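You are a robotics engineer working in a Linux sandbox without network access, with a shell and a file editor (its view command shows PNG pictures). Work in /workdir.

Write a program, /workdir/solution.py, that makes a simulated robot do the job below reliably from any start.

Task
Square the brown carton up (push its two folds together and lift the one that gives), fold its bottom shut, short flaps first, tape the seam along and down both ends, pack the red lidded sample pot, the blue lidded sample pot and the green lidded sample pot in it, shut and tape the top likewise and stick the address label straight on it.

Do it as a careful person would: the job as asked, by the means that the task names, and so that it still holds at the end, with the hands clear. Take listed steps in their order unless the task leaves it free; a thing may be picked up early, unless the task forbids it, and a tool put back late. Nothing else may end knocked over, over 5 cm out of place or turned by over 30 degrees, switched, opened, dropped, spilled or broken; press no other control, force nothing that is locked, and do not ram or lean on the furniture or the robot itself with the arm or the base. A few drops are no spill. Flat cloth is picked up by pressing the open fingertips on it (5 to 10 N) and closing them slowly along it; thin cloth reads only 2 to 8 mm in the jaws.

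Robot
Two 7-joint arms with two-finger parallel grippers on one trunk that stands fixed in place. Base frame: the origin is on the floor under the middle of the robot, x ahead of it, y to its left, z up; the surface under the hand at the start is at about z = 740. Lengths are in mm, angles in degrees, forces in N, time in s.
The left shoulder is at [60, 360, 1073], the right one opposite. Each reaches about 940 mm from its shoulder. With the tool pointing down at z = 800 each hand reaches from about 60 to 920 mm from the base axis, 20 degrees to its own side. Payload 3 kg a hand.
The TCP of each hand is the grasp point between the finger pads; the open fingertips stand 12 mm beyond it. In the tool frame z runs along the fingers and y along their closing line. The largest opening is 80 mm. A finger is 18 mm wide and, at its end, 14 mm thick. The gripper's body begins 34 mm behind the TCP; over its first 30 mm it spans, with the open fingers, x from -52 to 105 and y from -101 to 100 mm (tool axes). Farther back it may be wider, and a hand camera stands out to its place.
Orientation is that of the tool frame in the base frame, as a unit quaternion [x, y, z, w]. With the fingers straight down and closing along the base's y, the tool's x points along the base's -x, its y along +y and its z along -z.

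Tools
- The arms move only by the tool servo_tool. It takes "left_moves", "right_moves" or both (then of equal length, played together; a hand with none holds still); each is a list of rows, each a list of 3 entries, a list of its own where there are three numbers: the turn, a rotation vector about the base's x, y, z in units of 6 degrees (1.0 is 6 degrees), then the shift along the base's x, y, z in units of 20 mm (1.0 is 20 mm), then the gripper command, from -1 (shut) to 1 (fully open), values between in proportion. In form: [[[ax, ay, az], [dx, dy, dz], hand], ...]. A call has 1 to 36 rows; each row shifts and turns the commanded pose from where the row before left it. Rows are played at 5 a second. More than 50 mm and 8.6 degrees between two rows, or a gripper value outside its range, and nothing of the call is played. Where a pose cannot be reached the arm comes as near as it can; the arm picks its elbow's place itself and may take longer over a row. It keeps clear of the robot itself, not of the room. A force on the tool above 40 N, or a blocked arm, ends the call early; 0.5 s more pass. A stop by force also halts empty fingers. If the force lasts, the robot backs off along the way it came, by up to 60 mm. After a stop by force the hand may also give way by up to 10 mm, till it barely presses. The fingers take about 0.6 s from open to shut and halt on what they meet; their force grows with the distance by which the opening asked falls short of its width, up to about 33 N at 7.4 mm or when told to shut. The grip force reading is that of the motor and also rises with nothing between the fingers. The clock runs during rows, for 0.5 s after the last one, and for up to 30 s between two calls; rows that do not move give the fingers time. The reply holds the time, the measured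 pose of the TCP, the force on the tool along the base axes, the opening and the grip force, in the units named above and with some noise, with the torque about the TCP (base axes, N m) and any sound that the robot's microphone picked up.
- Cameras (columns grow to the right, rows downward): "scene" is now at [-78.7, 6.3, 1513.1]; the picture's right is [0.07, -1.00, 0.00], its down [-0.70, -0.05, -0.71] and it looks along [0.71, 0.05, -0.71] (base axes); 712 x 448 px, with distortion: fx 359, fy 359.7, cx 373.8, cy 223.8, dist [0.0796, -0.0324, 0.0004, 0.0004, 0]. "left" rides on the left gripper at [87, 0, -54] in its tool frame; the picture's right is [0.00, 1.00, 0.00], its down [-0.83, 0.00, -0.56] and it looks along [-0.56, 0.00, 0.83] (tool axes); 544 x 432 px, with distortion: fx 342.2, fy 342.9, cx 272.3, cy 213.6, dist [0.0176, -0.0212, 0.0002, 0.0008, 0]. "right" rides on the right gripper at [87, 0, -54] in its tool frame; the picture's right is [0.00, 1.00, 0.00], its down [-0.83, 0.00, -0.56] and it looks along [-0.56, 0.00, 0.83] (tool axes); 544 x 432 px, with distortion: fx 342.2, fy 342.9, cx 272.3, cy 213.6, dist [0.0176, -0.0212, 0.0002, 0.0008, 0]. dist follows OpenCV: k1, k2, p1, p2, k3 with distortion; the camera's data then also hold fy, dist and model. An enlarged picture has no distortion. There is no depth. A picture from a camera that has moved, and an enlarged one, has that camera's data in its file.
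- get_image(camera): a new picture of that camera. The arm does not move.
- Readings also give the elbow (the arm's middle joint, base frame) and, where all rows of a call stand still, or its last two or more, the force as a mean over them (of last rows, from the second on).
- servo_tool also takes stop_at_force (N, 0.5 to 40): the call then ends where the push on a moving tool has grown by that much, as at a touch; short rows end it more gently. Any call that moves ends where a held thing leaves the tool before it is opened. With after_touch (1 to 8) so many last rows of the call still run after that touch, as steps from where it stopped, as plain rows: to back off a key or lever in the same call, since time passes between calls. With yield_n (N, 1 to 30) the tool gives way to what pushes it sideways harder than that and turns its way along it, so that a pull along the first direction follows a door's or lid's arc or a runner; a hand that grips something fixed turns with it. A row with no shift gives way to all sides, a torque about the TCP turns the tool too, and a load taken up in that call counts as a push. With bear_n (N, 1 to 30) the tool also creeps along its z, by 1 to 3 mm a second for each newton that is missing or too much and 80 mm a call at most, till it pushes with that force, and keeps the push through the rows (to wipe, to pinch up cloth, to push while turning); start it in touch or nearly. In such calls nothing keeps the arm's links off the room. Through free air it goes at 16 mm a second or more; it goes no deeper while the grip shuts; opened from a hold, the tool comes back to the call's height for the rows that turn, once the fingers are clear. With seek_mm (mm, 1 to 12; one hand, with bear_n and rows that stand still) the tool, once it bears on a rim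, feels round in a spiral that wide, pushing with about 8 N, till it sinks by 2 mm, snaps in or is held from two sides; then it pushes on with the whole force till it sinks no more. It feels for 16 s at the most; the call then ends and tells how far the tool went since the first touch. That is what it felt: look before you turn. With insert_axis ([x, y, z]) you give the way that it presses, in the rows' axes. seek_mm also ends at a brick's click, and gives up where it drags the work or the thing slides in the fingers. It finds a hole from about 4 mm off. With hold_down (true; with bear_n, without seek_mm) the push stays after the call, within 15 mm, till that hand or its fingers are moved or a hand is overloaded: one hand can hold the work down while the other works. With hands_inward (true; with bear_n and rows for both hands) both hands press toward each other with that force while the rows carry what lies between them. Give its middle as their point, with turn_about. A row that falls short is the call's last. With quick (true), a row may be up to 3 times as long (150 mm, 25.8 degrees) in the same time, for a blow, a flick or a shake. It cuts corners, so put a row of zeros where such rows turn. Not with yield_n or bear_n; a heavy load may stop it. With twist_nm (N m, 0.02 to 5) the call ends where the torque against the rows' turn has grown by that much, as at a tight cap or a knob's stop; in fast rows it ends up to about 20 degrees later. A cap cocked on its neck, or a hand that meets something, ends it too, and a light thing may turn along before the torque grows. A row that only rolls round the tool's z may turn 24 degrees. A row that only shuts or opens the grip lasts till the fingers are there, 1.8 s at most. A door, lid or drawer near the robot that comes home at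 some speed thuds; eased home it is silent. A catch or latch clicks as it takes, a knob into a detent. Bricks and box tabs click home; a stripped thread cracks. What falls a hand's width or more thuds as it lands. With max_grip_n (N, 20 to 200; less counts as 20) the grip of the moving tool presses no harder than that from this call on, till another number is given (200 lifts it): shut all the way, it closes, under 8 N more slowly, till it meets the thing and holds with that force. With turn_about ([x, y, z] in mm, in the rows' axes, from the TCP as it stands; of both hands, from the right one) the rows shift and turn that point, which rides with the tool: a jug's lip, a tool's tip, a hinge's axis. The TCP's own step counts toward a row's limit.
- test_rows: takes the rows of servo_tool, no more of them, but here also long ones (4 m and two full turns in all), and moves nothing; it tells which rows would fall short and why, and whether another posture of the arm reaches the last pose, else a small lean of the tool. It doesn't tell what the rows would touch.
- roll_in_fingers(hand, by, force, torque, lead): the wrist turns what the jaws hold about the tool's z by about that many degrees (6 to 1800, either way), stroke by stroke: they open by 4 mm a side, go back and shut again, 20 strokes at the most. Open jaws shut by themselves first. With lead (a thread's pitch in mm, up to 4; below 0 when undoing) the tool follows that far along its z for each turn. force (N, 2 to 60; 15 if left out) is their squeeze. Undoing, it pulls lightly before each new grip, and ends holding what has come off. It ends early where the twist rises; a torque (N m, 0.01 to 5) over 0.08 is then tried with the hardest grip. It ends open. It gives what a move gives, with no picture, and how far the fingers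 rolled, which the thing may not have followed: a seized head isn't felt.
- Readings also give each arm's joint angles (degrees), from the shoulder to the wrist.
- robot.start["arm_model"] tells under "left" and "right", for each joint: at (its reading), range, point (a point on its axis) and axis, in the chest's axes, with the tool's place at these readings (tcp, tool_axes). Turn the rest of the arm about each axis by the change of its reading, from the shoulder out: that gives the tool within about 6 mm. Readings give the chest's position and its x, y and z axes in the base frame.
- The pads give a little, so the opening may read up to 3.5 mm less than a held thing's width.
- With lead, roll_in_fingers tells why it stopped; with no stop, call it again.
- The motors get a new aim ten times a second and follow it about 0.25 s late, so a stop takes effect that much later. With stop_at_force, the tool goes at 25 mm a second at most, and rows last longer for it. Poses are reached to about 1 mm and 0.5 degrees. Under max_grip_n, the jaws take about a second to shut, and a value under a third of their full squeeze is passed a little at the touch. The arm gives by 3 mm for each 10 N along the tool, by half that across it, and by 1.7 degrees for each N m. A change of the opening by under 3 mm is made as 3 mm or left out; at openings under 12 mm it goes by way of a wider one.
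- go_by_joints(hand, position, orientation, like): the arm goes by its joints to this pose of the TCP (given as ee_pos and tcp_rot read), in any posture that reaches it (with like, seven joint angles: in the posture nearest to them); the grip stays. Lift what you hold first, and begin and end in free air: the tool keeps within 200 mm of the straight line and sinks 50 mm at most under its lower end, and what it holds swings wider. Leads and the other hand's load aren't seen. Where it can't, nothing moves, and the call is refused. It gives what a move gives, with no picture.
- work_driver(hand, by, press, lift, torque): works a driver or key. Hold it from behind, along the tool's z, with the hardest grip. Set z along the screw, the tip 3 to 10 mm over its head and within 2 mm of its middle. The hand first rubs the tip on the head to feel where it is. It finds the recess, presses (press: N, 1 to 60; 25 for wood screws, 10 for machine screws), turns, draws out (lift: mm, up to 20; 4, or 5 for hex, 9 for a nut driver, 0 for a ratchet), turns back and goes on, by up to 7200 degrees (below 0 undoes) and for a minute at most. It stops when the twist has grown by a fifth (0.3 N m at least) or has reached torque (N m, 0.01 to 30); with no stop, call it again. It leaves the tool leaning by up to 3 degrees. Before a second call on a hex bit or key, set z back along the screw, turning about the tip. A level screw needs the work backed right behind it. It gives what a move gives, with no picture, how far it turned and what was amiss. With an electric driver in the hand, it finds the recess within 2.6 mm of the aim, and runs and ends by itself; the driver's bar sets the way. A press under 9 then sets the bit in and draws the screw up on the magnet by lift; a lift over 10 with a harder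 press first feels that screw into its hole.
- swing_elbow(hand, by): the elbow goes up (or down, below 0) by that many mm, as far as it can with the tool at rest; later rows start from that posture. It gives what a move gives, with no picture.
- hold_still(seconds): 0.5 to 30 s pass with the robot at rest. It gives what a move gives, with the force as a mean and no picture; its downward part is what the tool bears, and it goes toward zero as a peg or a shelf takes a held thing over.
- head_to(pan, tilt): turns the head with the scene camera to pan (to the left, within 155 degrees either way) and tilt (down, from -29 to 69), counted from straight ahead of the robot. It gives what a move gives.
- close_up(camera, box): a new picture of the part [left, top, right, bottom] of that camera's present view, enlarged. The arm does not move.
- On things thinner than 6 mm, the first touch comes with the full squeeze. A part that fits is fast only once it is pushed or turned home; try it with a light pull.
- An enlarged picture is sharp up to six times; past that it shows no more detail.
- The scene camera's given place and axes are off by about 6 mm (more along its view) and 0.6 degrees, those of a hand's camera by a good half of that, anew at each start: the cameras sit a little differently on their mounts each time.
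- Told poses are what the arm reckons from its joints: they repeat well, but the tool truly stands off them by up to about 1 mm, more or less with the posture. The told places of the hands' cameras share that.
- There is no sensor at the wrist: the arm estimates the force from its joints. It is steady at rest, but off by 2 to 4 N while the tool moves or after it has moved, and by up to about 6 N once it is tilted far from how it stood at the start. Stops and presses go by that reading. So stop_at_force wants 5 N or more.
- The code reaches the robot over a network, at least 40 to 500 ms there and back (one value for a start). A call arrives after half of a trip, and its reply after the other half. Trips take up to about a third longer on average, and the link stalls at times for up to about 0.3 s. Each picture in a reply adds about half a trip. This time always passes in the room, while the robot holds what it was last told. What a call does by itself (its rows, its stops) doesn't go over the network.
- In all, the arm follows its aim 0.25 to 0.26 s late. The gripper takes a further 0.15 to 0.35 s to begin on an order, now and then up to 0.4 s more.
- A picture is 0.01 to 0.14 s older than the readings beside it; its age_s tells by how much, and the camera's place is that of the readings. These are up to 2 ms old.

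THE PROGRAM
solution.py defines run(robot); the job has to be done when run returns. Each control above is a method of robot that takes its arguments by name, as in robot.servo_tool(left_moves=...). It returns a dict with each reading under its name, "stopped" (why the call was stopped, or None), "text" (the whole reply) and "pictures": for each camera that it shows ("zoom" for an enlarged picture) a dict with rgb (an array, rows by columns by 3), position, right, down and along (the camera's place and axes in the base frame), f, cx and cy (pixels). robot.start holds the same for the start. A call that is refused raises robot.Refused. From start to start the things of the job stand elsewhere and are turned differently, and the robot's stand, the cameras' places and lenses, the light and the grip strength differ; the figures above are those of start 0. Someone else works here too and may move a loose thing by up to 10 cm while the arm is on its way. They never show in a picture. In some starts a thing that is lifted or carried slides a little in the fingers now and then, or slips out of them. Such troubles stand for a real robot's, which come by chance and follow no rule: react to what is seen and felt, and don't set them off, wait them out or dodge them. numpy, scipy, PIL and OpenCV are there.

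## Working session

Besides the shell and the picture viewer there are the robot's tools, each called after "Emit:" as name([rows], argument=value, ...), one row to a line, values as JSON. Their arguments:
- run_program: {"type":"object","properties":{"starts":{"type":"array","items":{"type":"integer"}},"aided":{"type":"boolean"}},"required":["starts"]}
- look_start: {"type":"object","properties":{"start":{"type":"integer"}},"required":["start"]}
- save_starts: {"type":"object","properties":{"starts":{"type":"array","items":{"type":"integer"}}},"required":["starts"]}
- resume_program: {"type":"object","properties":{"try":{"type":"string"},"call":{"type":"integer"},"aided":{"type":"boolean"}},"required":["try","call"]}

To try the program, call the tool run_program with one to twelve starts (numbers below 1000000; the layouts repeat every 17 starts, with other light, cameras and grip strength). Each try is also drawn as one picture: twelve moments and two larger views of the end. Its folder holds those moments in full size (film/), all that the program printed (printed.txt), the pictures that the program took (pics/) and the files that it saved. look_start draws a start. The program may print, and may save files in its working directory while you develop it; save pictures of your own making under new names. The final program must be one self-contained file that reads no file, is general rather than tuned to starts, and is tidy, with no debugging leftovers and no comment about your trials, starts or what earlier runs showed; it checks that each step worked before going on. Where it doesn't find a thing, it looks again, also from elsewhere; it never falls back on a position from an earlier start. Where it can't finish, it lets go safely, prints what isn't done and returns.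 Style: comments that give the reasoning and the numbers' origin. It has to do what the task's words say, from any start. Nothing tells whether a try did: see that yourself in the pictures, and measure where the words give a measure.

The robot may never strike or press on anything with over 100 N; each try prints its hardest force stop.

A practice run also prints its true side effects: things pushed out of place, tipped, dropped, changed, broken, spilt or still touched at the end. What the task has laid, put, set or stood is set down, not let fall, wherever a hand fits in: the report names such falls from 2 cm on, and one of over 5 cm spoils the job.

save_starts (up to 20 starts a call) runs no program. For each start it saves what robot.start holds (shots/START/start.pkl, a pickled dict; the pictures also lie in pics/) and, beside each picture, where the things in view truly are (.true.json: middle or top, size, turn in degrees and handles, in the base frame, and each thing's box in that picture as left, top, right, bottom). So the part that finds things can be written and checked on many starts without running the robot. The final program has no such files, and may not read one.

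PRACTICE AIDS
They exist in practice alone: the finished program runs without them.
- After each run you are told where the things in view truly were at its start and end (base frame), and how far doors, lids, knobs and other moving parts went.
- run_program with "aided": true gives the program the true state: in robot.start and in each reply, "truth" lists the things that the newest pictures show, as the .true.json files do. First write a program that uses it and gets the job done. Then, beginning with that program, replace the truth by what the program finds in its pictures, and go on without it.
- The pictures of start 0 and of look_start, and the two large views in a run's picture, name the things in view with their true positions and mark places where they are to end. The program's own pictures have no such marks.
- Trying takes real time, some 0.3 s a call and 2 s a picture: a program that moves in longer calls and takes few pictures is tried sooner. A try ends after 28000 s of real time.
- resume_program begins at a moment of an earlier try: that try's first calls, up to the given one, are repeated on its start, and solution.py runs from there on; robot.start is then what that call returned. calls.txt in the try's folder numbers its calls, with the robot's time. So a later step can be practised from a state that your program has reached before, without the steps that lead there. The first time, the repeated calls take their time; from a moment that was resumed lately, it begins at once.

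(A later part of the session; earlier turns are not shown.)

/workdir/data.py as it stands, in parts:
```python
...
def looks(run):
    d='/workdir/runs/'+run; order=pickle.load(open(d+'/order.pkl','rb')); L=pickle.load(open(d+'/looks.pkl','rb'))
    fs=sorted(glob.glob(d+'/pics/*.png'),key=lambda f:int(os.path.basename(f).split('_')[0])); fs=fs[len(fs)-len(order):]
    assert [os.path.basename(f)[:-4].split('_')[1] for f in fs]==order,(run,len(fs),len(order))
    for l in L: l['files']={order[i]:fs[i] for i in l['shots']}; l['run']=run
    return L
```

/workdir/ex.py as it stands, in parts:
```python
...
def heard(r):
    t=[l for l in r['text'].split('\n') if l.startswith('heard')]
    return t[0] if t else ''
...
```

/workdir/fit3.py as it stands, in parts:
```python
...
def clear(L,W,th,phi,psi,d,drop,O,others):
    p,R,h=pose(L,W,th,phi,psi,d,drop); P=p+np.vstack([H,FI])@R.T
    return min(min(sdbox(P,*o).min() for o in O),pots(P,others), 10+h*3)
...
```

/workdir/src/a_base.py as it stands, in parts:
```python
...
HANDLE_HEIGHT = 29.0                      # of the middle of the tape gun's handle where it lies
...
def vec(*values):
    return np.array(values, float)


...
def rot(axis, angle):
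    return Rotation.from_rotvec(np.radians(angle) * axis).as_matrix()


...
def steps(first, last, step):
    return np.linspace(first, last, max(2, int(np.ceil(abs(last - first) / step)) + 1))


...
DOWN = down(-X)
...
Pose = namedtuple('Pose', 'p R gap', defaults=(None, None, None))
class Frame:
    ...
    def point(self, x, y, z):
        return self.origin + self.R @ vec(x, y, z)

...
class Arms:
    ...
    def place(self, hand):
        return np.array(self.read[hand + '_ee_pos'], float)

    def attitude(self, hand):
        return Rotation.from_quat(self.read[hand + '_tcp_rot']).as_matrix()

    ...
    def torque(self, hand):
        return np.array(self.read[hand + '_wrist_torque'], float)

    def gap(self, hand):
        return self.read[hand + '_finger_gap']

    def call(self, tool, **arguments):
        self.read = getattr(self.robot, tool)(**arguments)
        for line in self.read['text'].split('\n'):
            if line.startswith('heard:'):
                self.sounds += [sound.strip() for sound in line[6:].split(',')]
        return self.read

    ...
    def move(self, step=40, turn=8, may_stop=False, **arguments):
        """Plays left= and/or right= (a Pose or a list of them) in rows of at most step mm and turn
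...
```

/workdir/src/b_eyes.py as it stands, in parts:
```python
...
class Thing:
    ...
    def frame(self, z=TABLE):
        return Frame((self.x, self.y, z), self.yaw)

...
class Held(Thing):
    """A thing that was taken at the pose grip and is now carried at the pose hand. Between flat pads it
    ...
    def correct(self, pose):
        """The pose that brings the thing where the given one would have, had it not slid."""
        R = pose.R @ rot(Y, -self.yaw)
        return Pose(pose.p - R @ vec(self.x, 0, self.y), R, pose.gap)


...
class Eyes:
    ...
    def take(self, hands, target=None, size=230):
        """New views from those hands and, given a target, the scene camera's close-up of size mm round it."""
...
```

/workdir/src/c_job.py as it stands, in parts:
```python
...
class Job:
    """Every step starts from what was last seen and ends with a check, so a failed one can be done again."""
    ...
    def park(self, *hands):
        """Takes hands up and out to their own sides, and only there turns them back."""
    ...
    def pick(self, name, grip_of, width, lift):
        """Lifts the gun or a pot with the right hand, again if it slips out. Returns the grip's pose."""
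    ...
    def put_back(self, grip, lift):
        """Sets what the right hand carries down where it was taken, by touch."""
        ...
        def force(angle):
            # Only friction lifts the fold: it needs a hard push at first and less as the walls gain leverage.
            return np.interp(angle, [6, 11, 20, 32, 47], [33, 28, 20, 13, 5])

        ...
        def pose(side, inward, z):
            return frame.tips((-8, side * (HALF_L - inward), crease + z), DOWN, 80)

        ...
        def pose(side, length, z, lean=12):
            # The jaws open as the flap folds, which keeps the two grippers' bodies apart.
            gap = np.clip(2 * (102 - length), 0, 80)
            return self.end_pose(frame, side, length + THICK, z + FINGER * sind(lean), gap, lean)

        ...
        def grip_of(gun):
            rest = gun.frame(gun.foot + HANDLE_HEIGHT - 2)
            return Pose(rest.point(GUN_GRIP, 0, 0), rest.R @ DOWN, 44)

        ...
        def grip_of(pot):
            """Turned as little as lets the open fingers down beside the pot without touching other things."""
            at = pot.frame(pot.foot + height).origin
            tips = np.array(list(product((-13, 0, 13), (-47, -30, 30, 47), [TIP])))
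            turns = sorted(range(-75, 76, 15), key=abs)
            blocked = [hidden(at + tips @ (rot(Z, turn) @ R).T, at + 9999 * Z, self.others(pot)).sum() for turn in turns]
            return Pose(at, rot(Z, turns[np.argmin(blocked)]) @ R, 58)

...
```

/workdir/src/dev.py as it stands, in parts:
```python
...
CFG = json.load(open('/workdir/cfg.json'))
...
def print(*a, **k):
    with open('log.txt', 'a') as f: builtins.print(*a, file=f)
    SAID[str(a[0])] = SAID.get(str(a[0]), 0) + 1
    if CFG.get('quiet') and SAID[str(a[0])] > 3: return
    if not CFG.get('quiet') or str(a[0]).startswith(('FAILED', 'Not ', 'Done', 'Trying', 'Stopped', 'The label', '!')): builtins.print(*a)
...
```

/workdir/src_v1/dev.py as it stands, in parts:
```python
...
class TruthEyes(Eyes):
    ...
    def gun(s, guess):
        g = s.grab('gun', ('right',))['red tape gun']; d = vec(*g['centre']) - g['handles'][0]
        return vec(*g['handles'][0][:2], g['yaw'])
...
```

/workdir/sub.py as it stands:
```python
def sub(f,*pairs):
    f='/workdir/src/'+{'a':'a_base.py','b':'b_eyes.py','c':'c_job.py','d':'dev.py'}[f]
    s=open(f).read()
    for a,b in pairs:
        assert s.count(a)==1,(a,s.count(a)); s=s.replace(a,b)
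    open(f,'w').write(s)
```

View /workdir/runs/095_start18/film/07_282s.png

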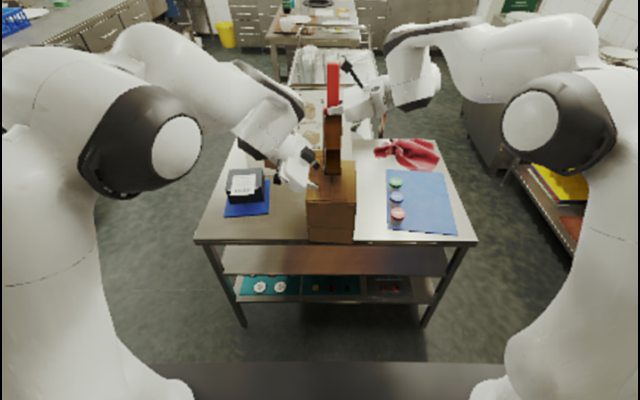

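Emit:
resume_program(try="095_start18", call=89, aided=true)

```text
start 18: the program ran to its end; ended at 374 s after 70 calls; force stops 0; side effects: none; picture: runs/096_start18/film.png
truly, at the start (base frame, mm): brown carton middle [714.0, 65.0, 742.0], turned -94.0 degrees; red lidded sample pot middle [594.0, -214.0, 770.0], turned -96.0 degrees; brown carton inside top [665.0, 68.0, 813.0], turned -94.0 degrees; blue lidded sample pot middle [673.0, -222.0, 770.0], turned -96.0 degrees; green lidded sample pot middle [752.0, -230.0, 770.0], turned -96.0 degrees; address label middle [689.0, 310.0, 823.0], turned -83.0 degrees; brown carton right bottom flap middle [615.0, -99.0, 744.0], turned to -0.0 degrees (shut 90.0, open 0.0); red tape gun middle [698.0, -350.0, 777.0], turned -6.0 degrees; brown carton back bottom flap middle [613.0, -68.0, 751.0], turned to 0.0 degrees (shut 90.0, open 0.0); sample board middle [709.0, -311.0, 744.0], turned -96.0 degrees; brown carton left bottom flap middle [629.0, 101.0, 748.0], turned to 0.0 degrees (shut 90.0, open 0.0); brown carton front bottom flap middle [623.0, 71.0, 742.0], turned to 0.0 degrees (shut 90.0, open 0.0); brown carton right wall middle [702.0, -105.0, 744.0], turned to 2.0 degrees (shut 90.0, open 0.0); brown carton back wall middle [704.0, -75.0, 751.0], turned to 178.0 degrees (shut 90.0, open 0.0); label feeder middle [722.0, 314.0, 785.0], turned -83.0 degrees; brown carton left wall middle [716.0, 95.0, 748.0], turned to 2.0 degrees (shut 90.0, open 0.0)
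truly, at the end (base frame, mm): brown carton middle [604.0, -64.0, 866.0], turned -2.0 degrees; red lidded sample pot middle [594.0, -214.0, 770.0], turned -96.0 degrees; brown carton inside top [606.0, 8.0, 916.0], turned -2.0 degrees; blue lidded sample pot middle [673.0, -223.0, 770.0], turned -96.0 degrees; green lidded sample pot middle [752.0, -230.0, 770.0], turned -96.0 degrees; address label middle [689.0, 310.0, 823.0], turned -83.0 degrees; label feeder middle [722.0, 314.0, 785.0], turned -83.0 degrees; brown carton front bottom flap middle [605.0, -28.0, 922.0], turned to 90.2 degrees (shut 90.0, open 0.0); red tape gun middle [699.0, -356.0, 777.0], turned -6.0 degrees; sample board middle [709.0, -312.0, 744.0], turned -96.0 degrees; label board middle [706.0, 312.0, 744.0], turned -83.0 degrees; brown carton back wall middle [615.0, 79.0, 866.0], turned to 92.8 degrees (shut 90.0, open 0.0); brown carton back bottom flap middle [614.0, 44.0, 922.0], turned to 90.3 degrees (shut 90.0, open 0.0); brown carton left bottom flap middle [543.0, 8.0, 918.0], turned to 91.1 degrees (shut 90.0, open 0.0); brown carton right bottom flap middle [675.0, 7.0, 918.0], turned to 90.8 degrees (shut 90.0, open 0.0); brown carton left wall middle [507.0, 11.0, 866.0], turned to 87.2 degrees (shut 90.0, open 0.0)
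truly, parts that move: brown carton right bottom flap turns from 90 (shut) to 0 (open) degrees: -0 at the start, -0 to 172 on the way, 90.8 at the end; brown carton back bottom flap turns from 90 (shut) to 0 (open) degrees: 0 at the start, 0 to 90.4 on the way, 90.3 at the end; brown carton left bottom flap turns from 90 (shut) to 0 (open) degrees: 0 at the start, 0 to 172 on the way, 91.1 at the end; brown carton front bottom flap turns from 90 (shut) to 0 (open) degrees: 0 at the start, -0.1 to 90.4 on the way, 90.2 at the end; brown carton right wall turns from 90 (shut) to 0 (open) degrees: 2 at the start, 2 to 135 on the way, 87.2 at the end; brown carton back wall turns from 90 (shut) to 0 (open) degrees: 178 at the start, 45 to 178 on the way, 92.8 at the end; brown carton left wall turns from 90 (shut) to 0 (open) degrees: 2 at the start, 2 to 135 on the way, 87.2 at the end; brown carton right top flap turns from 90 (shut) to 0 (open) degrees: -0 at the start, -0 to -0 on the way, -0 at the end
!   slid gun lifted [-2.2  0.2 17.2] y -0 21.9 FL [-1.  -1.7 16.5] [603.0, -64.0, 866.0]
!   slid gun mid [-4.6  0.6 15.8] y 1 22.1 FL [-3.3 -3.2 18.8] [603.0, -64.0, 866.0]
FAILED 5 (Failed(Failed('the tape does not run from wall to wall in one piece')), [814, 47])
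```

```bash
cd /workdir && cat runs/096_start18/log.txt | cut -c1-200 | sed -n 6,60p
```

```text
   still tape gun [ 604.7 -357.9 -5.8] err [1.7 0.1 0.2] q 0.83 d 2.2
!   slid gun lifted [-2.2  0.2 17.2] y -0 21.9 FL [-1.  -1.7 16.5] [603.0, -64.0, 866.0]
    gun aside [-2.3 -0.1 16.9] y 1 21.9 FL [-0.7 -2.6 16.2] [603.0, -64.0, 866.0]
   in hand held [-1.2 -2. 17. ] q 0.57
    F ('tape', 1406) [-1.4, -2.7, 16.2] [-1.3, 0.4, -5.8] 21.9 [ 785.    7. 1132.] [] [-0.09, 0.02, 0.21]
    F ('tape', 1407) [-0.1, -1.5, 16.3] [-2.2, -1.3, -6.4] 21.9 [ 784.    8. 1132.] [] [0.01, -0.01, 0.12]
    F ('lay_strip', 1429) [0.3, -2.3, 16.1] [0.6, -1.4, -5.7] 21.9 [ 810.    7. 1043.] [] [-0.05, -0.12, 0.41]
    F ('lay_strip', 1431) [-0.1, -2.0, 16.6] [1.1, 0.0, -6.1] 21.9 [ 809.    6. 1078.] ['heard: rip'] [-0.08, 0.09, 0.36]
    F ('lay_strip', 1437) [1.0, -2.7, 15.9] [1.4, 1.1, 1.5] 22.1 [ 768.    8. 1098.] ['heard: rip'] [0.0, 0.49, 0.44]
    F ('lay_strip', 1439) [0.7, -2.4, 15.7] [1.0, -0.3, 2.7] 22.1 [ 699.    9. 1104.] ['heard: rip, rip'] [0.12, 0.46, 0.24]
    gun mid [-2.3  0.4 17. ] y 1 22.1 FL [ 0.7 -2.4 15.7] [603.0, -64.0, 866.0]
    F ('lay_strip', 1441) [-5.5, -2.9, 19.5] [-0.8, -2.1, -4.7] 22.1 [ 538.   12. 1111.] ['heard: rip, rip, rip, rip'] [0.01, 0.09, 0.24]
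    F ('lay_strip', 1443) [-5.9, -3.0, 20.2] [-0.4, -0.5, -7.0] 21.9 [ 380.   16. 1056.] [] [0.06, 0.1, 0.15]
    F ('lay_strip', 1443) [-5.2, -3.0, 19.7] [-2.8, 0.1, -6.9] 21.9 [ 347.   17. 1021.] [] [-0.05, 0.23, 0.16]
    F ('lay_strip', 1444) [-4.7, -3.0, 19.8] [-5.5, 2.0, -6.4] 22.4 [351.  17. 990.] [] [-0.05, 0.43, 0.05]
    F ('lay_strip', 1445) [-4.9, -2.9, 19.8] [-2.4, 0.5, -7.6] 21.9 [ 528.   11. 1171.] [] [0.08, -0.16, 0.08]
   heard 139 ('lay_strip', 1429)  snap
    F ('lay_strip', 1429) [-4.3, -3.1, 19.6] [-0.8, -1.6, -6.0] 21.9 [ 809.    4. 1045.] ['heard: snap'] [-0.02, -0.02, 0.19]
    F ('lay_strip', 1431) [-4.7, -3.0, 19.9] [-0.6, -0.3, -8.4] 21.9 [ 806.    4. 1079.] ['heard: rip'] [0.12, -0.01, 0.27]
   heard 141 ('lay_strip', 1437)  snap, rip
    F ('lay_strip', 1437) [-2.9, -3.2, 18.8] [1.0, -0.1, -0.6] 21.9 [ 767.    4. 1100.] ['heard: snap, rip'] [0.44, 0.56, 0.35]
    F ('lay_strip', 1439) [-3.3, -3.2, 18.8] [1.6, 0.7, 3.2] 22.1 [ 697.    6. 1107.] ['heard: rip, rip'] [0.01, 0.47, 0.39]
!   slid gun mid [-4.6  0.6 15.8] y 1 22.1 FL [-3.3 -3.2 18.8] [603.0, -64.0, 866.0]
    F ('lay_strip', 1441) [-3.9, -2.9, 19.3] [0.1, 0.5, -4.4] 22.1 [ 537.   10. 1112.] ['heard: rip, rip, rip, rip'] [-0.21, 0.11, 0.39]
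    F ('lay_strip', 1443) [-4.0, -3.2, 19.5] [-1.6, -1.7, -4.7] 21.9 [ 378.   13. 1057.] [] [-0.14, 0.22, 0.23]
    F ('lay_strip', 1443) [-4.2, -3.2, 19.9] [-3.4, -0.7, -5.1] 21.9 [ 346.   14. 1023.] [] [-0.14, 0.39, 0.22]
    F ('lay_strip', 1444) [-3.4, -3.1, 19.3] [-1.9, -1.8, -6.1] 23.0 [352.  14. 992.] [] [0.12, 0.49, 0.45]
    F ('lay_strip', 1445) [-4.0, -3.2, 19.7] [-1.0, -1.5, -6.9] 21.9 [ 526.    9. 1173.] [] [0.03, 0.04, 0.07]
    gun end [-6.1  1.2 15.6] y 1 21.9 FL [-4.  -3.2 19.7] [603.0, -64.0, 866.0]
   heard 150 ('return_gun', 1390)  snap
FAILED 5 (Failed(Failed('the tape does not run from wall to wall in one piece')), [814, 47])
```

```bash
cd /workdir && grep -l "F ('lay_strip'" runs/*/log.txt | tail -8; for r in $(grep -l "F ('lay_strip'" runs/*/log.txt | tail -4 | head -3); do echo $r; grep "F ('lay_strip'" $r | head -12 | cut -c1-170; done; grep -h "heard" runs/095_start{17,19,21}/log.txt; python3 - <<'P'
import pickle,glob
for d in sorted(glob.glob('runs/09[0-6]_*')):
    try: L=pickle.load(open(d+'/looks.pkl','rb'))
    except: continue
    print(d,[(l['read']['right_gripper_force'],l['read']['right_finger_gap']) for l in L if l['kind'] in('gun lifted',)])
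P
```

```text
runs/075_start10/log.txt
runs/076_start10/log.txt
runs/077_start10/log.txt
runs/084_start3/log.txt
runs/096_start18/log.txt
runs/076_start10/log.txt
    F ('lay_strip', 1381) [-3.3, -0.9, 17.1] [0.7, -0.9, -5.0] 21.8 [ 807.   -3. 1036.] [] [0.1, 0.06, 0.21] 
    F ('lay_strip', 1383) [-4.2, -0.1, 17.0] [5.6, -1.6, -6.5] 22.4 [ 788.   -2. 1036.] ['heard: rip'] [0.38, -0.8, 0.22] 
    F ('lay_strip', 1384) [-4.8, 0.1, 17.4] [5.6, -0.6, -7.9] 22.4 [ 789.   -2. 1074.] [] [0.39, -0.67, 0.23] 
    F ('lay_strip', 1387) [-3.0, -0.5, 16.9] [-1.2, 0.4, -6.5] 22.1 [ 807.   -2. 1074.] ['heard: rip'] [0.29, -0.05, -0.09] 
    F ('lay_strip', 1381) [-3.3, -0.8, 17.0] [-0.2, -1.4, -5.1] 22.1 [ 806.   -2. 1036.] ['heard: snap'] [0.13, 0.02, -0.03] 
    F ('lay_strip', 1383) [-3.9, -0.2, 17.1] [6.8, -2.1, -5.5] 23.0 [ 785.   -3. 1037.] ['heard: rip'] [0.38, -0.74, 0.24] 
    F ('lay_strip', 1384) [-4.7, -0.3, 17.1] [4.9, -1.4, -8.2] 23.0 [ 784.   -3. 1075.] ['heard: rip'] [0.45, -0.47, 0.26] 
    F ('lay_strip', 1393) [-3.6, -0.4, 17.0] [4.5, 0.7, -1.7] 23.0 [ 707.   -1. 1110.] ['heard: rip'] [0.31, -0.74, 0.14] 
    F ('lay_strip', 1393) [-2.8, -0.3, 16.3] [1.4, -2.7, 13.9] 22.1 [ 705.    1. 1118.] ['heard: rip, rip'] [-0.01, -0.14, 0.07] 
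    F ('lay_strip', 1398) [-3.2, -0.2, 16.4] [2.4, 0.0, 6.4] 22.7 [ 698.    2. 1102.] ['heard: rip'] [0.17, 0.65, 0.34] 
    F ('lay_strip', 1401) [-5.4, 2.2, 16.4] [0.9, 1.0, -6.8] 22.7 [ 537.    4. 1107.] ['heard: rip, rip, rip, rip'] [0.55, 0.18, 0.3] 
    F ('lay_strip', 1403) [-5.2, 2.2, 16.5] [0.5, -0.5, -5.9] 22.1 [ 381.    8. 1052.] [] [0.29, 0.33, 0.15] 
runs/077_start10/log.txt
    F ('lay_strip', 1381) [-4.3, -1.1, 15.8] [0.0, -0.5, -4.2] 21.8 [ 807.   -4. 1036.] [] [0.14, 0.07, 0.1] 
    F ('lay_strip', 1383) [-4.5, -0.8, 16.0] [-0.4, -0.9, -5.7] 22.1 [ 806.   -3. 1075.] ['heard: rip, rip'] [0.23, 0.03, 0.07] 
    F ('lay_strip', 1389) [-3.8, -0.9, 15.6] [1.2, -1.1, 2.2] 22.1 [ 766.   -2. 1096.] ['heard: rip'] [0.47, 0.56, 0.05] 
    F ('lay_strip', 1391) [-3.9, -0.4, 15.4] [3.7, -0.2, 1.9] 22.1 [ 698.    1. 1102.] ['heard: rip, rip'] [0.54, 0.4, 0.35] 
    F ('lay_strip', 1394) [-5.2, 0.7, 15.4] [1.5, 0.3, -3.8] 22.4 [ 536.    8. 1108.] ['heard: rip, rip, rip, rip'] [0.22, 0.47, 0.41] 
    F ('lay_strip', 1396) [-4.8, 0.7, 15.6] [0.7, -1.3, -5.5] 21.8 [ 381.   12. 1053.] [] [0.35, 0.27, 0.21] 
    F ('lay_strip', 1396) [-3.0, 0.4, 15.0] [-5.1, -0.6, -5.3] 22.1 [ 348.   14. 1018.] ['heard: rip'] [0.37, 0.72, 0.12] 
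    F ('lay_strip', 1397) [-2.7, 1.2, 15.3] [-5.2, -0.9, -5.1] 22.7 [352.  14. 980.] ['heard: rip'] [0.25, 0.75, 0.31] 
    F ('lay_strip', 1398) [-2.3, 1.6, 14.9] [-0.4, 0.2, -7.0] 21.8 [ 527.    6. 1166.] ['heard: snap'] [0.42, 0.05, 0.04] 
runs/084_start3/log.txt
    F ('lay_strip', 1416) [-1.5, 0.1, 11.9] [-3.0, -0.2, 4.5] 22.1 [ 536.  -28. 1042.] ['heard: rip, rip, rip, rip'] [0.29, 0.56, -0.42]
    F ('lay_strip', 1418) [-2.1, 0.7, 12.7] [-1.5, 0.2, -4.4] 21.8 [380. -28. 985.] [] [0.17, 0.23, -0.27]
    F ('lay_strip', 1418) [-0.9, 0.3, 11.6] [-7.3, 0.6, -4.6] 22.1 [345. -27. 952.] ['heard: rip'] [0.2, 0.77, -0.24]
    F ('lay_strip', 1419) [-0.2, 0.5, 11.8] [-8.0, -0.6, -4.7] 22.4 [350. -27. 914.] ['heard: rip'] [0.26, 0.85, -0.32]
    F ('lay_strip', 1420) [-0.7, 0.4, 11.9] [-2.6, -0.4, -4.9] 21.8 [ 524.  -28. 1100.] ['heard: snap'] [0.25, 0.05, -0.44]
   heard 137 ('lay_strip', 1445)  snap
   heard 319 ('lay_strip', 1445)  snap
   heard 136 ('lay_strip', 1445)  snap
   heard 303 ('lay_strip', 1445)  snap
   heard 136 ('lay_strip', 1445)  snap
   heard 303 ('lay_strip', 1445)  snap
runs/090_start6 []
runs/091_start15 []
runs/092_start16 []
runs/093_start16 []
runs/094_start16 []
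runs/094_start4 []
runs/094_start7 []
runs/094_start9 []
runs/095_start17 [(28.3, 22.0), (28.2, 22.0)]
runs/095_start18 [(19.5, 21.9), (20.1, 21.9), (19.7, 21.9)]
runs/095_start19 [(35.0, 21.8), (35.1, 21.8)]
runs/095_start21 [(24.8, 22.0), (24.6, 22.0)]
runs/095_start22 [(32.8, 21.9), (32.4, 21.9)]
runs/095_start24 [(41.8, 22.0), (41.4, 22.0)]
runs/096_start18 [(19.9, 21.9)]
```

```bash
cd /workdir && python3 - <<'P'
import pickle,glob,collections
G=collections.defaultdict(list)
for d in sorted(glob.glob('runs/*')):
    try: L=pickle.load(open(d+'/looks.pkl','rb'))
    except Exception as e: continue
    for l in L:
        r=l.get('read',{})
        if 20<r.get('right_finger_gap',0)<24: G[int(d.split('start')[1])].append(r['right_gripper_force'])
import numpy as np
print({k:round(float(np.median(v)),1) for k,v in sorted(G.items())})
s=pickle.load(open(sorted(glob.glob('shots/*/start.pkl'))[3],'rb')); print(s.keys()); print(s.get('text','')[:1500])
P
```

```text
{0: 33.0, 1: 34.0, 2: 32.9, 3: 28.0, 4: 38.0, 5: 36.1, 6: 38.0, 7: 30.1, 8: 38.0, 9: 43.0, 10: 23.8, 11: 27.8, 12: 30.1, 13: 36.1, 14: 34.0, 15: 33.8, 16: 35.1, 17: 28.1, 18: 19.9, 19: 35.1, 21: 24.9, 22: 32.8, 24: 41.8}
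dict_keys(['stopped', 'text', 'time', 'left_ee_pos', 'left_tcp_rot', 'left_force', 'left_wrist_torque', 'left_finger_gap', 'left_gripper_force', 'left_joint angles', 'left_elbow', 'right_ee_pos', 'right_tcp_rot', 'right_force', 'right_wrist_torque', 'right_finger_gap', 'right_gripper_force', 'right_joint angles', 'right_elbow', 'chest position', 'chest axes', 'head pan, tilt', 'pictures', 'arm_model'])
time: 0.0
left_ee_pos: [536.2, 142.5, 986.7]
left_tcp_rot: [0.0, 1.0, 0.0, 0.0]
left_force: [0.0, 0.0, 0.0]
left_wrist_torque: [0.0, 0.0, 0.0]
left_finger_gap: 79.9
left_gripper_force: 0.1
left_joint angles: [19.7, 1.9, 4.8, 129.5, -0.2, 48.6, 24.6]
left_elbow: [145.0, 321.9, 1385.9]
right_ee_pos: [638.7, -243.8, 1066.2]
right_tcp_rot: [0.0, 1.0, -0.001, -0.001]
right_force: [0.0, 0.0, 0.0]
right_wrist_torque: [0.0, 0.0, 0.0]
right_finger_gap: 79.9
right_gripper_force: 0.1
right_joint angles: [6.7, 7.6, 4.9, 109.6, -0.8, 62.9, 11.9]
right_elbow: [180.7, -339.0, 1375.0]
chest position: [-0.1, 0.0, 1073.2]
chest axes: [[1.0, 0.0, 0.0], [0.0, 1.0, 0.0], [0.0, 0.0, 1.0]]
head pan, tilt: [-0.6, 44.3]
```

```bash
cd /workdir && cat > exp.py <<'P'
def lay_strip(self, pose, harder, halfway=lambda: None):
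    arms, tail = self.arms, -42
    def roll(*points, step=5):
        arms.sounds.clear()
        arms.move(right=[pose(*point) for point in points], step=step, turn=4)
        r = arms.read
        print('    R', points[-1], arms.force('right'), arms.torque('right').round(2).tolist(), arms.gap('right'), arms.sounds, np.round(r['right_joint angles']).astype(int).tolist(), np.round(r['right_elbow']).astype(int).tolist(), np.round(arms.place('right')).astype(int).tolist())
        return set(arms.sounds)
    roll((126, 30, -15), (126, tail, -15), step=20)
    roll((106, tail, -15)); roll((106, -27, -15)); roll((106, -12, -15)); roll((125, -8, -15))
    roll((124, 10, -15), (113, 19, -15), (101, 19, -15), (99, 9, -15), (85, 9, -15))
    roll((30, 9, -10))
    halfway()
    roll((-50, 9, 0), (-90, 9, 0), (-100, 10, 0))
    roll((-112, 13, 0), (-122, 6, 20), (-124, -10, 62))
    for L in range(68, int(CFG['L']) + 1, 4): roll((-124, -10, L))
    for x in (-118, -115, -113, -111, -109): roll((x, -10, L))
    for z in (-20, -30, -42): roll((-109, z, L))
    roll((-130, tail, 50), (-150, -10, 20), (-140, 50, 0), (-110, 70, 0), step=10)
    return True
Job.lay_strip = lay_strip
P
./mk quiet tries=1 stop=6 exp=1 L=88 from 95:18 5
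```

```text
resume 095_start18 call 89
```

Emit:
resume_program(try="095_start18", call=89, aided=false)

```text
start 18: the program ran to its end; ended at 363 s after 85 calls; force stops 0; side effects: none; picture: runs/097_start18/film.png
truly, at the start (base frame, mm): brown carton middle [714.0, 65.0, 742.0], turned -94.0 degrees; red lidded sample pot middle [594.0, -214.0, 770.0], turned -96.0 degrees; brown carton inside top [665.0, 68.0, 813.0], turned -94.0 degrees; blue lidded sample pot middle [673.0, -222.0, 770.0], turned -96.0 degrees; green lidded sample pot middle [752.0, -230.0, 770.0], turned -96.0 degrees; address label middle [689.0, 310.0, 823.0], turned -83.0 degrees; brown carton right bottom flap middle [615.0, -99.0, 744.0], turned to -0.0 degrees (shut 90.0, open 0.0); red tape gun middle [698.0, -350.0, 777.0], turned -6.0 degrees; brown carton back bottom flap middle [613.0, -68.0, 751.0], turned to 0.0 degrees (shut 90.0, open 0.0); sample board middle [709.0, -311.0, 744.0], turned -96.0 degrees; brown carton left bottom flap middle [629.0, 101.0, 748.0], turned to 0.0 degrees (shut 90.0, open 0.0); brown carton front bottom flap middle [623.0, 71.0, 742.0], turned to 0.0 degrees (shut 90.0, open 0.0); brown carton right wall middle [702.0, -105.0, 744.0], turned to 2.0 degrees (shut 90.0, open 0.0); brown carton back wall middle [704.0, -75.0, 751.0], turned to 178.0 degrees (shut 90.0, open 0.0); label feeder middle [722.0, 314.0, 785.0], turned -83.0 degrees; brown carton left wall middle [716.0, 95.0, 748.0], turned to 2.0 degrees (shut 90.0, open 0.0)
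truly, at the end (base frame, mm): brown carton middle [605.0, -65.0, 866.0], turned -1.0 degrees; red lidded sample pot middle [590.0, -218.0, 770.0], turned -99.0 degrees; brown carton inside top [607.0, 7.0, 916.0], turned -1.0 degrees; blue lidded sample pot middle [671.0, -218.0, 770.0], turned -96.0 degrees; green lidded sample pot middle [748.0, -225.0, 770.0], turned -92.0 degrees; address label middle [689.0, 310.0, 823.0], turned -83.0 degrees; brown carton front bottom flap middle [606.0, -29.0, 922.0], turned to 90.2 degrees (shut 90.0, open 0.0); brown carton back bottom flap middle [614.0, 43.0, 922.0], turned to 90.3 degrees (shut 90.0, open 0.0); brown carton left bottom flap middle [544.0, 7.0, 918.0], turned to 91.1 degrees (shut 90.0, open 0.0); brown carton back wall middle [615.0, 78.0, 866.0], turned to 92.7 degrees (shut 90.0, open 0.0); brown carton right bottom flap middle [676.0, 7.0, 918.0], turned to 90.8 degrees (shut 90.0, open 0.0); brown carton left wall middle [508.0, 9.0, 866.0], turned to 87.3 degrees (shut 90.0, open 0.0); brown carton right wall middle [712.0, 4.0, 866.0], turned to 87.3 degrees (shut 90.0, open 0.0); brown carton front top flap middle [605.0, -65.0, 775.0], turned to 0.2 degrees (shut 90.0, open 0.0); brown carton left top flap middle [508.0, 9.0, 779.0], turned to 0.0 degrees (shut 90.0, open 0.0); brown carton back top flap middle [615.0, 77.0, 775.0], turned to 1.8 degrees (shut 90.0, open 0.0)
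truly, parts that move: brown carton right bottom flap turns from 90 (shut) to 0 (open) degrees: -0 at the start, -0 to 90.9 on the way, 90.8 at the end; brown carton back bottom flap turns from 90 (shut) to 0 (open) degrees: 0 at the start, 0 to 90.4 on the way, 90.3 at the end; brown carton left bottom flap turns from 90 (shut) to 0 (open) degrees: 0 at the start, 0 to 91.2 on the way, 91.1 at the end; brown carton front bottom flap turns from 90 (shut) to 0 (open) degrees: 0 at the start, -0.1 to 90.4 on the way, 90.2 at the end; brown carton right wall turns from 90 (shut) to 0 (open) degrees: 2 at the start, 2 to 87.3 on the way, 87.3 at the end; brown carton back wall turns from 90 (shut) to 0 (open) degrees: 178 at the start, 92.7 to 178 on the way, 92.7 at the end; brown carton left wall turns from 90 (shut) to 0 (open) degrees: 2 at the start, 2 to 87.3 on the way, 87.3 at the end; brown carton left top flap turns from 90 (shut) to 0 (open) degrees: 0 at the start, 0 to 0 on the way, 0 at the end
! STOP 119 ('pick', 915) stopped in row 9 (right hand): the held thing left the tool; the comma [537.9, 11.0, 941.4] [1.1, -0.5, 6.4] [0.16, -0.07, 0.1] [14.5, 12.9, 20.6, 129.5, -61.7, 21.6, 84.8] [194.0, 294.9, 1364.1] [660.5, -364.5, 944.5] [0.8, -1.6, -0.1] [0.15, 0.03, -0.02] [0.7, 17.5, -1.1, 114.9, 0.4, 47.6, 5.3] [234.2, -360.1, 1350.0]
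Trying again: the tape gun is not in the hand.
```

```bash
cd /workdir && cat runs/097_start18/log.txt | cut -c1-200 | sed -n 5,60p
```

```text
   find approach tape gun [ 602.5 -357.9 -5.9] q 0.85 best 0.68
   still tape gun [ 604.6 -357.9 -5.8] q 0.82 d 2.1
! STOP 119 ('pick', 915) stopped in row 9 (right hand): the held thing left the tool; the comma [537.9, 11.0, 941.4] [1.1, -0.5, 6.4] [0.16, -0.07, 0.1] [14.5, 12.9, 20.6, 129.5, -61.7, 21.6, 84.8] [1
Trying again: the tape gun is not in the hand.
   find approach tape gun [ 553.3 -395.3 7.8] q 0.81 best 0.67
   still tape gun [ 555.5 -395.2 8.2] q 0.83 d 2.3
   in hand held [-2. -3.9 1.4] q 0.53
    R (126, -42, -15) [-0.5 -1.9 -7.4] [-0.03, -0.09, 0.22] 21.9 [] [3, 57, 20, 61, 81, 69, 79] [365, -316, 1182] [809, 9, 1045]
    R (106, -42, -15) [ 3.2 -0.4 -6. ] [-0.1, -0.73, 0.35] 22.7 ['rip'] [2, 52, 20, 69, 82, 68, 74] [356, -322, 1205] [791, 8, 1046]
    R (106, -27, -15) [ 1.6 -1.5 -5.9] [-0.22, -0.54, 0.12] 23.0 [] [2, 51, 21, 69, 82, 68, 76] [353, -323, 1212] [791, 8, 1061]
    R (106, -12, -15) [ 1.8  1.2 -8.4] [-0.02, -0.71, 0.17] 23.0 [] [2, 50, 21, 69, 82, 68, 77] [351, -323, 1218] [791, 8, 1076]
    R (125, -8, -15) [-0.6  1.  -6.4] [-0.04, -0.05, 0.27] 21.9 [] [3, 54, 20, 61, 80, 69, 81] [360, -317, 1196] [808, 8, 1080]
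    R (85, 9, -15) [ 0.2 -0.2  0.1] [0.01, 0.41, 0.23] 21.9 ['rip'] [1, 44, 20, 76, 85, 68, 77] [333, -326, 1248] [769, 9, 1099]
    R (30, 9, -10) [-0.6  2.1  1.2] [0.01, 0.28, 0.06] 21.9 ['rip', 'rip'] [-2, 31, 23, 95, 90, 67, 65] [288, -336, 1305] [698, 11, 1105]
    R (-100, 10, 0) [-0.4  0.1 -6.3] [-0.01, 0.1, 0.37] 22.1 ['rip', 'rip', 'rip', 'rip'] [-4, 5, 28, 128, 104, 70, 45] [165, -330, 1381] [538, 14, 1112]
    R (-124, -10, 62) [-1.  -0.2 -5.3] [-0.16, 0.2, 0.24] 21.9 [] [3, -12, 34, 160, 127, 76, -33] [56, -314, 1396] [339, 19, 1028]
    R (-124, -10, 68) [-0.9 -2.  -7.9] [0.09, 0.13, 0.21] 21.9 [] [3, -10, 35, 162, 128, 77, -43] [66, -312, 1396] [328, 18, 1012]
    R (-124, -10, 72) [-0.3 -0.9 -7.4] [0.11, 0.16, 0.27] 21.9 [] [3, -9, 36, 162, 129, 77, -49] [76, -311, 1395] [322, 19, 1001]
    R (-124, -10, 76) [-1.4  0.3 -7.2] [0.07, 0.21, 0.13] 21.9 [] [3, -7, 36, 162, 130, 78, -55] [87, -310, 1395] [316, 19, 990]
    R (-124, -10, 80) [-0.2  0.9 -5.9] [-0.13, 0.14, 0.31] 21.9 [] [2, -4, 36, 162, 130, 78, -62] [103, -309, 1393] [311, 19, 978]
    R (-124, -10, 84) [ 0.2 -0.6 -5.9] [-0.1, 0.19, 0.33] 21.9 [] [2, -1, 36, 162, 130, 78, -69] [119, -309, 1390] [307, 19, 966]
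    R (-124, -10, 88) [-0.9 -0.4 -7.5] [0.06, 0.29, 0.16] 21.9 [] [2, 2, 36, 162, 129, 79, -76] [137, -308, 1386] [304, 19, 954]
    R (-118, -10, 88) [-1.8  0.5 -6.7] [-0.08, 0.24, 0.1] 21.9 [] [2, 3, 36, 161, 128, 78, -76] [141, -309, 1385] [310, 19, 954]
    R (-115, -10, 88) [-1.7 -1.4 -9.3] [0.17, 0.1, 0.26] 21.9 [] [2, 3, 36, 161, 128, 78, -76] [143, -310, 1385] [313, 19, 954]
    R (-113, -10, 88) [-1.   0.7 -7.7] [-0.01, 0.25, 0.4] 21.9 [] [2, 3, 35, 161, 128, 78, -76] [144, -310, 1385] [314, 19, 954]
    R (-111, -10, 88) [-6.3 -0.2 -6.8] [-0.02, 0.34, 0.3] 21.9 ['rip'] [2, 4, 35, 160, 128, 78, -76] [146, -310, 1384] [315, 19, 954]
    R (-109, -10, 88) [-8.7 -0.1 -5.5] [-0.14, 0.4, 0.13] 21.9 [] [2, 4, 35, 160, 128, 78, -76] [146, -310, 1384] [316, 20, 954]
    R (-109, -20, 88) [-9.   0.4 -5.8] [-0.05, 0.26, 0.18] 21.9 ['rip'] [1, 6, 35, 160, 127, 78, -78] [161, -310, 1380] [316, 19, 944]
    R (-109, -30, 88) [-9.   0.2 -5.2] [-0.11, 0.35, 0.19] 21.9 [] [1, 9, 34, 159, 126, 78, -80] [177, -311, 1374] [316, 19, 934]
    R (-109, -42, 88) [-7.5  0.3 -6.3] [-0.08, 0.28, 0.24] 21.9 ['rip'] [2, 12, 34, 158, 126, 78, -82] [194, -311, 1367] [317, 19, 922]
   heard 162 ('lay_strip', 19)  snap
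    R (-110, 70, 0) [ 0.6  0.1 -6.9] [-0.01, -0.07, 0.37] 21.9 ['snap'] [-2, -2, 25, 128, 104, 70, 52] [125, -327, 1391] [530, 15, 1173]
   look seal flaps [608.9 6.3 -1.1 86.9 90. 90. 90. 90. ] q 0.37
   fmax 24 11 ['snap']
```

```bash
cd /workdir && python3 - <<'P'
import pickle,glob,numpy as np
from scipy.spatial.transform import Rotation as Ro
np.set_printoptions(precision=2,suppress=True)
rows=[]
for d in sorted(glob.glob('runs/*')):
    try: L=pickle.load(open(d+'/looks.pkl','rb'))
    except Exception as e: continue
    for i,l in enumerate(L):
        if l['kind']=='gun lifted':
            r=l['read']; r0=L[i-1]['read']; R=Ro.from_quat(r['right_tcp_rot']).as_matrix()
            F=np.array(r['right_force'])-r0['right_force']; T=R.T@(np.array(r['right_wrist_torque'])-r0['right_wrist_torque'])
            g=l['T'].get('red tape gun'); 
            if not g: continue
            p=np.array(r['right_ee_pos']); h,c=R.T@(np.array(g['handles'][0])-p),R.T@(np.array(g['centre'])-p); dd=h-c; yaw=-np.degrees(np.arctan2(dd[2],dd[0]))
            rows.append((int(d.split('start')[1]),r['right_gripper_force'],F[2],r['right_force'][2],*T,*(R.T@r['right_wrist_torque']),h[0],yaw))
a=np.array(rows); print(len(a)); print('med',np.median(a,0)); print('mean',a.mean(0))
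for s in sorted(set(a[:,0]),key=lambda s:a[a[:,0]==s][0,1]): b=a[a[:,0]==s]; print(int(s),b[0,1],'yaw',b[:,-1].round(0), 'hx',b[:,-2].round(0))
P
```

```text
74
med [ 8.5  32.6  -4.95 -4.6   0.12  0.27  0.04  0.1   0.35  0.05 57.36  0.21]
mean [ 9.41 31.52 -5.17 -4.52  0.13  0.27  0.04  0.1   0.33  0.02 26.05 15.1 ]
18 19.5 yaw [13.  9.  5. 17.] hx [55. 55. 55. 53.]
10 24.0 yaw [ 0.  0.  0.  0.  0. -0.  0.  0.  0.] hx [58. 58. 58. 57. 58. 57. 58. 58. 57.]
21 24.8 yaw [0. 0.] hx [58. 57.]
11 27.8 yaw [0. 0.] hx [58. 58.]
3 27.9 yaw [89. 89. -0. -0.  0.  0.  0.  0.  0.  0.] hx [-148. -138.   58.   56.   58.   58.   57.   58.   57.   57.]
17 28.3 yaw [-0.  0.] hx [58. 56.]
7 29.9 yaw [89.  0.  0. -0.  4.] hx [-111.   58.   59.   59.   59.]
12 30.1 yaw [1. 0.] hx [59. 58.]
22 32.8 yaw [-0.  0.] hx [58. 58.]
0 32.9 yaw [0. 0.] hx [59. 59.]
2 32.9 yaw [ 0. -0.] hx [58. 59.]
1 33.7 yaw [88. 89.  0. -0.] hx [-98. -92.  57.  58.]
14 34.1 yaw [0. 0.] hx [57. 57.]
15 34.2 yaw [0. 1.] hx [58. 58.]
19 35.0 yaw [0. 0.] hx [57. 57.]
16 35.1 yaw [0. 0.] hx [56. 56.]
5 36.2 yaw [89. 89.  0.] hx [-149. -145.   57.]
13 36.3 yaw [0.] hx [57.]
6 38.0 yaw [89. 89.  0.  0.] hx [-153. -154.   57.   57.]
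8 38.1 yaw [-0. -1. -1.] hx [57. 56. 57.]
4 38.3 yaw [89. 89. -0.  0.] hx [-146. -136.   57.   58.]
24 41.8 yaw [0. 0.] hx [58. 58.]
9 42.7 yaw [89.  0. -1.] hx [-161.   56.   58.]
```

```bash
cd /workdir && python3 - <<'P'
from sub import sub
sub('c',
("""# The gun is held near its centre of mass, 58 mm ahead of the middle of its handle.
GUN_GRIP = 58.0
""","""# The gun is held this far ahead of the middle of its handle: as near to its weight as the roll lets the fingers.
GUN_GRIP = 62.0
"""),
('''        """Lifts the gun or a pot with the right hand, again if it slips out. Returns the grip's pose."""
        arms = self.arms
        for _ in range(4):''','''        """Lifts the gun or a pot with the right hand, again if it slips out. Returns the pose in which the
        hand first took it, which is where it belongs."""
        arms, grips = self.arms, []
        for _ in range(4):'''),
('''            grip = grip_of(thing)
            if not arms.move(right=grip, step=5, stop_at_force=15, may_stop=True):
                arms.move(right=Pose(gap=0))
                if abs(arms.gap('right') - width) < 3:
                    arms.move(right=Pose(grip.p + lift * Z), step=20, may_stop=True)
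                    if abs(arms.gap('right') - width) < 3:
                        return grip
''','''            grip = grip_of(thing)
            grips.append(grip)
            if not arms.move(right=grip, step=5, stop_at_force=15, may_stop=True):
                arms.move(right=Pose(gap=0))
                if abs(arms.gap('right') - width) < 3:
                    # Slowly at first: in a weak grip the gun's head sags till its handle lies against the gripper.
                    arms.move(right=[Pose(grip.p + up * Z) for up in (*steps(4, 60, 6), lift)], step=20, may_stop=True)
                    if abs(arms.gap('right') - width) < 3:
                        self.loose[name] = things[0]
                        return grips[0]
'''),
)
P
sed -n '/def pick/,/cannot be picked/p' src/c_job.py
```

```text
    def pick(self, name, grip_of, width, lift):
        """Lifts the gun or a pot with the right hand, again if it slips out. Returns the pose in which the
        hand first took it, which is where it belongs."""
        arms, grips = self.arms, []
        for _ in range(4):
            thing = self.loose[name] = self.approach(
                'right', self.loose[name], lambda thing: [shifted(grip_of(thing), up * Z) for up in (130, 38)])
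            grip = grip_of(thing)
            grips.append(grip)
            if not arms.move(right=grip, step=5, stop_at_force=15, may_stop=True):
                arms.move(right=Pose(gap=0))
                if abs(arms.gap('right') - width) < 3:
                    # Slowly at first: in a weak grip the gun's head sags till its handle lies against the gripper.
                    arms.move(right=[Pose(grip.p + up * Z) for up in (*steps(4, 60, 6), lift)], step=20, may_stop=True)
                    if abs(arms.gap('right') - width) < 3:
                        self.loose[name] = things[0]
                        return grips[0]
            print(f'Trying again: the {name} is not in the hand.')
            arms.move(right=Pose(gap=grip.gap))
            arms.move(right=Pose(grip.p + lift * Z))
        raise Failed(f'the {name} cannot be picked up')
```

```bash
cd /workdir && python3 - <<'P'
from sub import sub
sub('c',
('''        """Lifts the gun or a pot with the right hand, again if it slips out. Returns the pose in which the
        hand first took it, which is where it belongs."""
        arms, grips = self.arms, []
''','''        """Lifts the gun or a pot with the right hand, again if it slips out. Returns the grip's pose at the
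        place where it lay at first, since it belongs there."""
        arms, home = self.arms, None
'''),
('''            grip = grip_of(thing)
            grips.append(grip)
''','''            grip, home = grip_of(thing), home or thing
'''),
('''                        self.loose[name] = things[0]
                        return grips[0]
''','''                        self.loose[name] = home
                        return grip_of(home)
'''),
('''        The roller touches a wall with its axle at x = 116 and the top at z = 12.5. Across the gun, wrist and
        jaws give by about 1.5 mm a newton, along it by 0.5, so these figures press the tape on with about 7 N.
        The roller turns about 8 mm short of the walls' middle, where the tails of the other seam begin."""
''','''        The roller touches a wall with its axle at x = 116 and the top at z = 12.5. Across the gun, wrist and
        jaws give by about 1.5 mm a newton, along it by 0.5, so these figures press the tape on with about 7 N.
        The roller turns about 8 mm short of the walls' middle, where the tails of the other seam begin."""
'''),
('''        # The roller lays no tape if the gun stands more than about 38 degrees off square to the wall.
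        heard[1] |= roll((-112, 13, 0), (-122, 6, 20), (-124, -10, 62), (-112, -10, 64))
        heard.append(roll((-108 + harder, -20, 64), (-107 + harder, tail, 64)))
        roll((-130, tail, 50), (-150, -10, 20), (-140, 50, 0), (-110, 70, 0), step=10)
''','''        # On the near wall the gun lies level and pushes lengthwise: a push across it would add to the
        # leverage of its own weight and pry weak jaws open.
        heard[1] |= roll((-112, 13, 0), (-122, 6, 20), (-124, -10, 86))
        for x in (-110, -107, -104):
            sounds = roll((-122, -10, 86), (x, -10, 86), (x, tail, 86))
            if sounds:
                break
        heard.append(sounds)
        roll((-130, tail, 60), (-150, -10, 20), (-140, 50, 0), (-110, 70, 0), step=10)
'''),
)
P
cat > exp.py <<'P'
def seal(self):
    arms = self.arms
    def grip_of(gun):
        rest = gun.frame(gun.foot + HANDLE_HEIGHT - 2)
        return Pose(rest.point(G[0], 0, 0), rest.R @ DOWN, 44)
    self.park()
    for g in (62, 62, 58, 58, 64, 64, 62, 58):
        G = [g]
        grip = self.pick('tape gun', grip_of, 21.8, 170)
        for _ in range(2):
            self.eyes.take(['right']); T = arms.robot.T; R, p = arms.attitude('right'), arms.place('right')
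            t = T['red tape gun']; h, c = R.T @ (vec(*t['handles'][0]) - p), R.T @ (vec(*t['centre']) - p); d = h - c; yaw = -np.degrees(np.arctan2(d[2], d[0]))
            print('  P', g, h, 'yaw %.1f' % yaw, arms.read['right_gripper_force'])
            arms.call('hold_still', seconds=3)
        v = h - rot(Y, yaw) @ vec(g, 0, -2)
        self.put_back(Held(v[0], v[2], yaw).correct(grip), 150)
Job.seal = seal
P
./mk quiet tries=1 stop=6 exp=1 from 95:18 5
```

```text
resume 095_start18 call 89
```

Emit:
resume_program(try="095_start18", call=89, aided=true)

```text
start 18: the program ran to its end; ended at 421 s after 122 calls; force stops 0; side effects: none; picture: runs/098_start18/film.png
truly, at the start (base frame, mm): brown carton middle [714.0, 65.0, 742.0], turned -94.0 degrees; red lidded sample pot middle [594.0, -214.0, 770.0], turned -96.0 degrees; brown carton inside top [665.0, 68.0, 813.0], turned -94.0 degrees; blue lidded sample pot middle [673.0, -222.0, 770.0], turned -96.0 degrees; green lidded sample pot middle [752.0, -230.0, 770.0], turned -96.0 degrees; address label middle [689.0, 310.0, 823.0], turned -83.0 degrees; brown carton right bottom flap middle [615.0, -99.0, 744.0], turned to -0.0 degrees (shut 90.0, open 0.0); red tape gun middle [698.0, -350.0, 777.0], turned -6.0 degrees; brown carton back bottom flap middle [613.0, -68.0, 751.0], turned to 0.0 degrees (shut 90.0, open 0.0); sample board middle [709.0, -311.0, 744.0], turned -96.0 degrees; brown carton left bottom flap middle [629.0, 101.0, 748.0], turned to 0.0 degrees (shut 90.0, open 0.0); brown carton front bottom flap middle [623.0, 71.0, 742.0], turned to 0.0 degrees (shut 90.0, open 0.0); brown carton right wall middle [702.0, -105.0, 744.0], turned to 2.0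 degrees (shut 90.0, open 0.0); brown carton back wall middle [704.0, -75.0, 751.0], turned to 178.0 degrees (shut 90.0, open 0.0); label feeder middle [722.0, 314.0, 785.0], turned -83.0 degrees; brown carton left wall middle [716.0, 95.0, 748.0], turned to 2.0 degrees (shut 90.0, open 0.0)
truly, at the end (base frame, mm): brown carton middle [601.0, -61.0, 866.0], turned -4.0 degrees; red lidded sample pot middle [592.0, -215.0, 770.0], turned -96.0 degrees; brown carton inside top [605.0, 10.0, 916.0], turned -4.0 degrees; blue lidded sample pot middle [669.0, -222.0, 770.0], turned -96.0 degrees; green lidded sample pot middle [745.0, -231.0, 770.0], turned -96.0 degrees; address label middle [689.0, 310.0, 823.0], turned -83.0 degrees; red tape gun middle [691.0, -351.0, 777.0], turned -7.0 degrees; sample board middle [708.0, -313.0, 745.0], turned -96.0 degrees; brown carton front bottom flap middle [601.0, -61.0, 958.0], turned to -0.1 degrees (shut 90.0, open 0.0); brown carton back bottom flap middle [617.0, 82.0, 958.0], turned to 0.0 degrees (shut 90.0, open 0.0); brown carton front top flap middle [601.0, -61.0, 775.0], turned to 0.8 degrees (shut 90.0, open 0.0); label feeder middle [722.0, 314.0, 785.0], turned -83.0 degrees; brown carton back wall middle [617.0, 82.0, 866.0], turned to 92.8 degrees (shut 90.0, open 0.0); label board middle [706.0, 312.0, 744.0], turned -83.0 degrees; brown carton right bottom flap middle [675.0, 7.0, 918.0], turned to 90.9 degrees (shut 90.0, open 0.0); brown carton right wall middle [710.0, 4.0, 866.0], turned to 87.2 degrees (shut 90.0, open 0.0)
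truly, parts that move: brown carton right bottom flap turns from 90 (shut) to 0 (open) degrees: -0 at the start, -0 to 90.9 on the way, 90.9 at the end; brown carton back bottom flap turns from 90 (shut) to 0 (open) degrees: 0 at the start, 0 to 0 on the way, 0 at the end; brown carton left bottom flap turns from 90 (shut) to 0 (open) degrees: 0 at the start, 0 to 91.2 on the way, 91.2 at the end; brown carton front bottom flap turns from 90 (shut) to 0 (open) degrees: 0 at the start, -0.1 to 0 on the way, -0.1 at the end; brown carton right wall turns from 90 (shut) to 0 (open) degrees: 2 at the start, 2 to 87.2 on the way, 87.2 at the end; brown carton back wall turns from 90 (shut) to 0 (open) degrees: 178 at the start, 92.8 to 178 on the way, 92.8 at the end; brown carton left wall turns from 90 (shut) to 0 (open) degrees: 2 at the start, 2 to 87.2 on the way, 87.2 at the end; brown carton left top flap turns from 90 (shut) to 0 (open) degrees: 0 at the start, 0 to 0 on the way, 0 at the end
```

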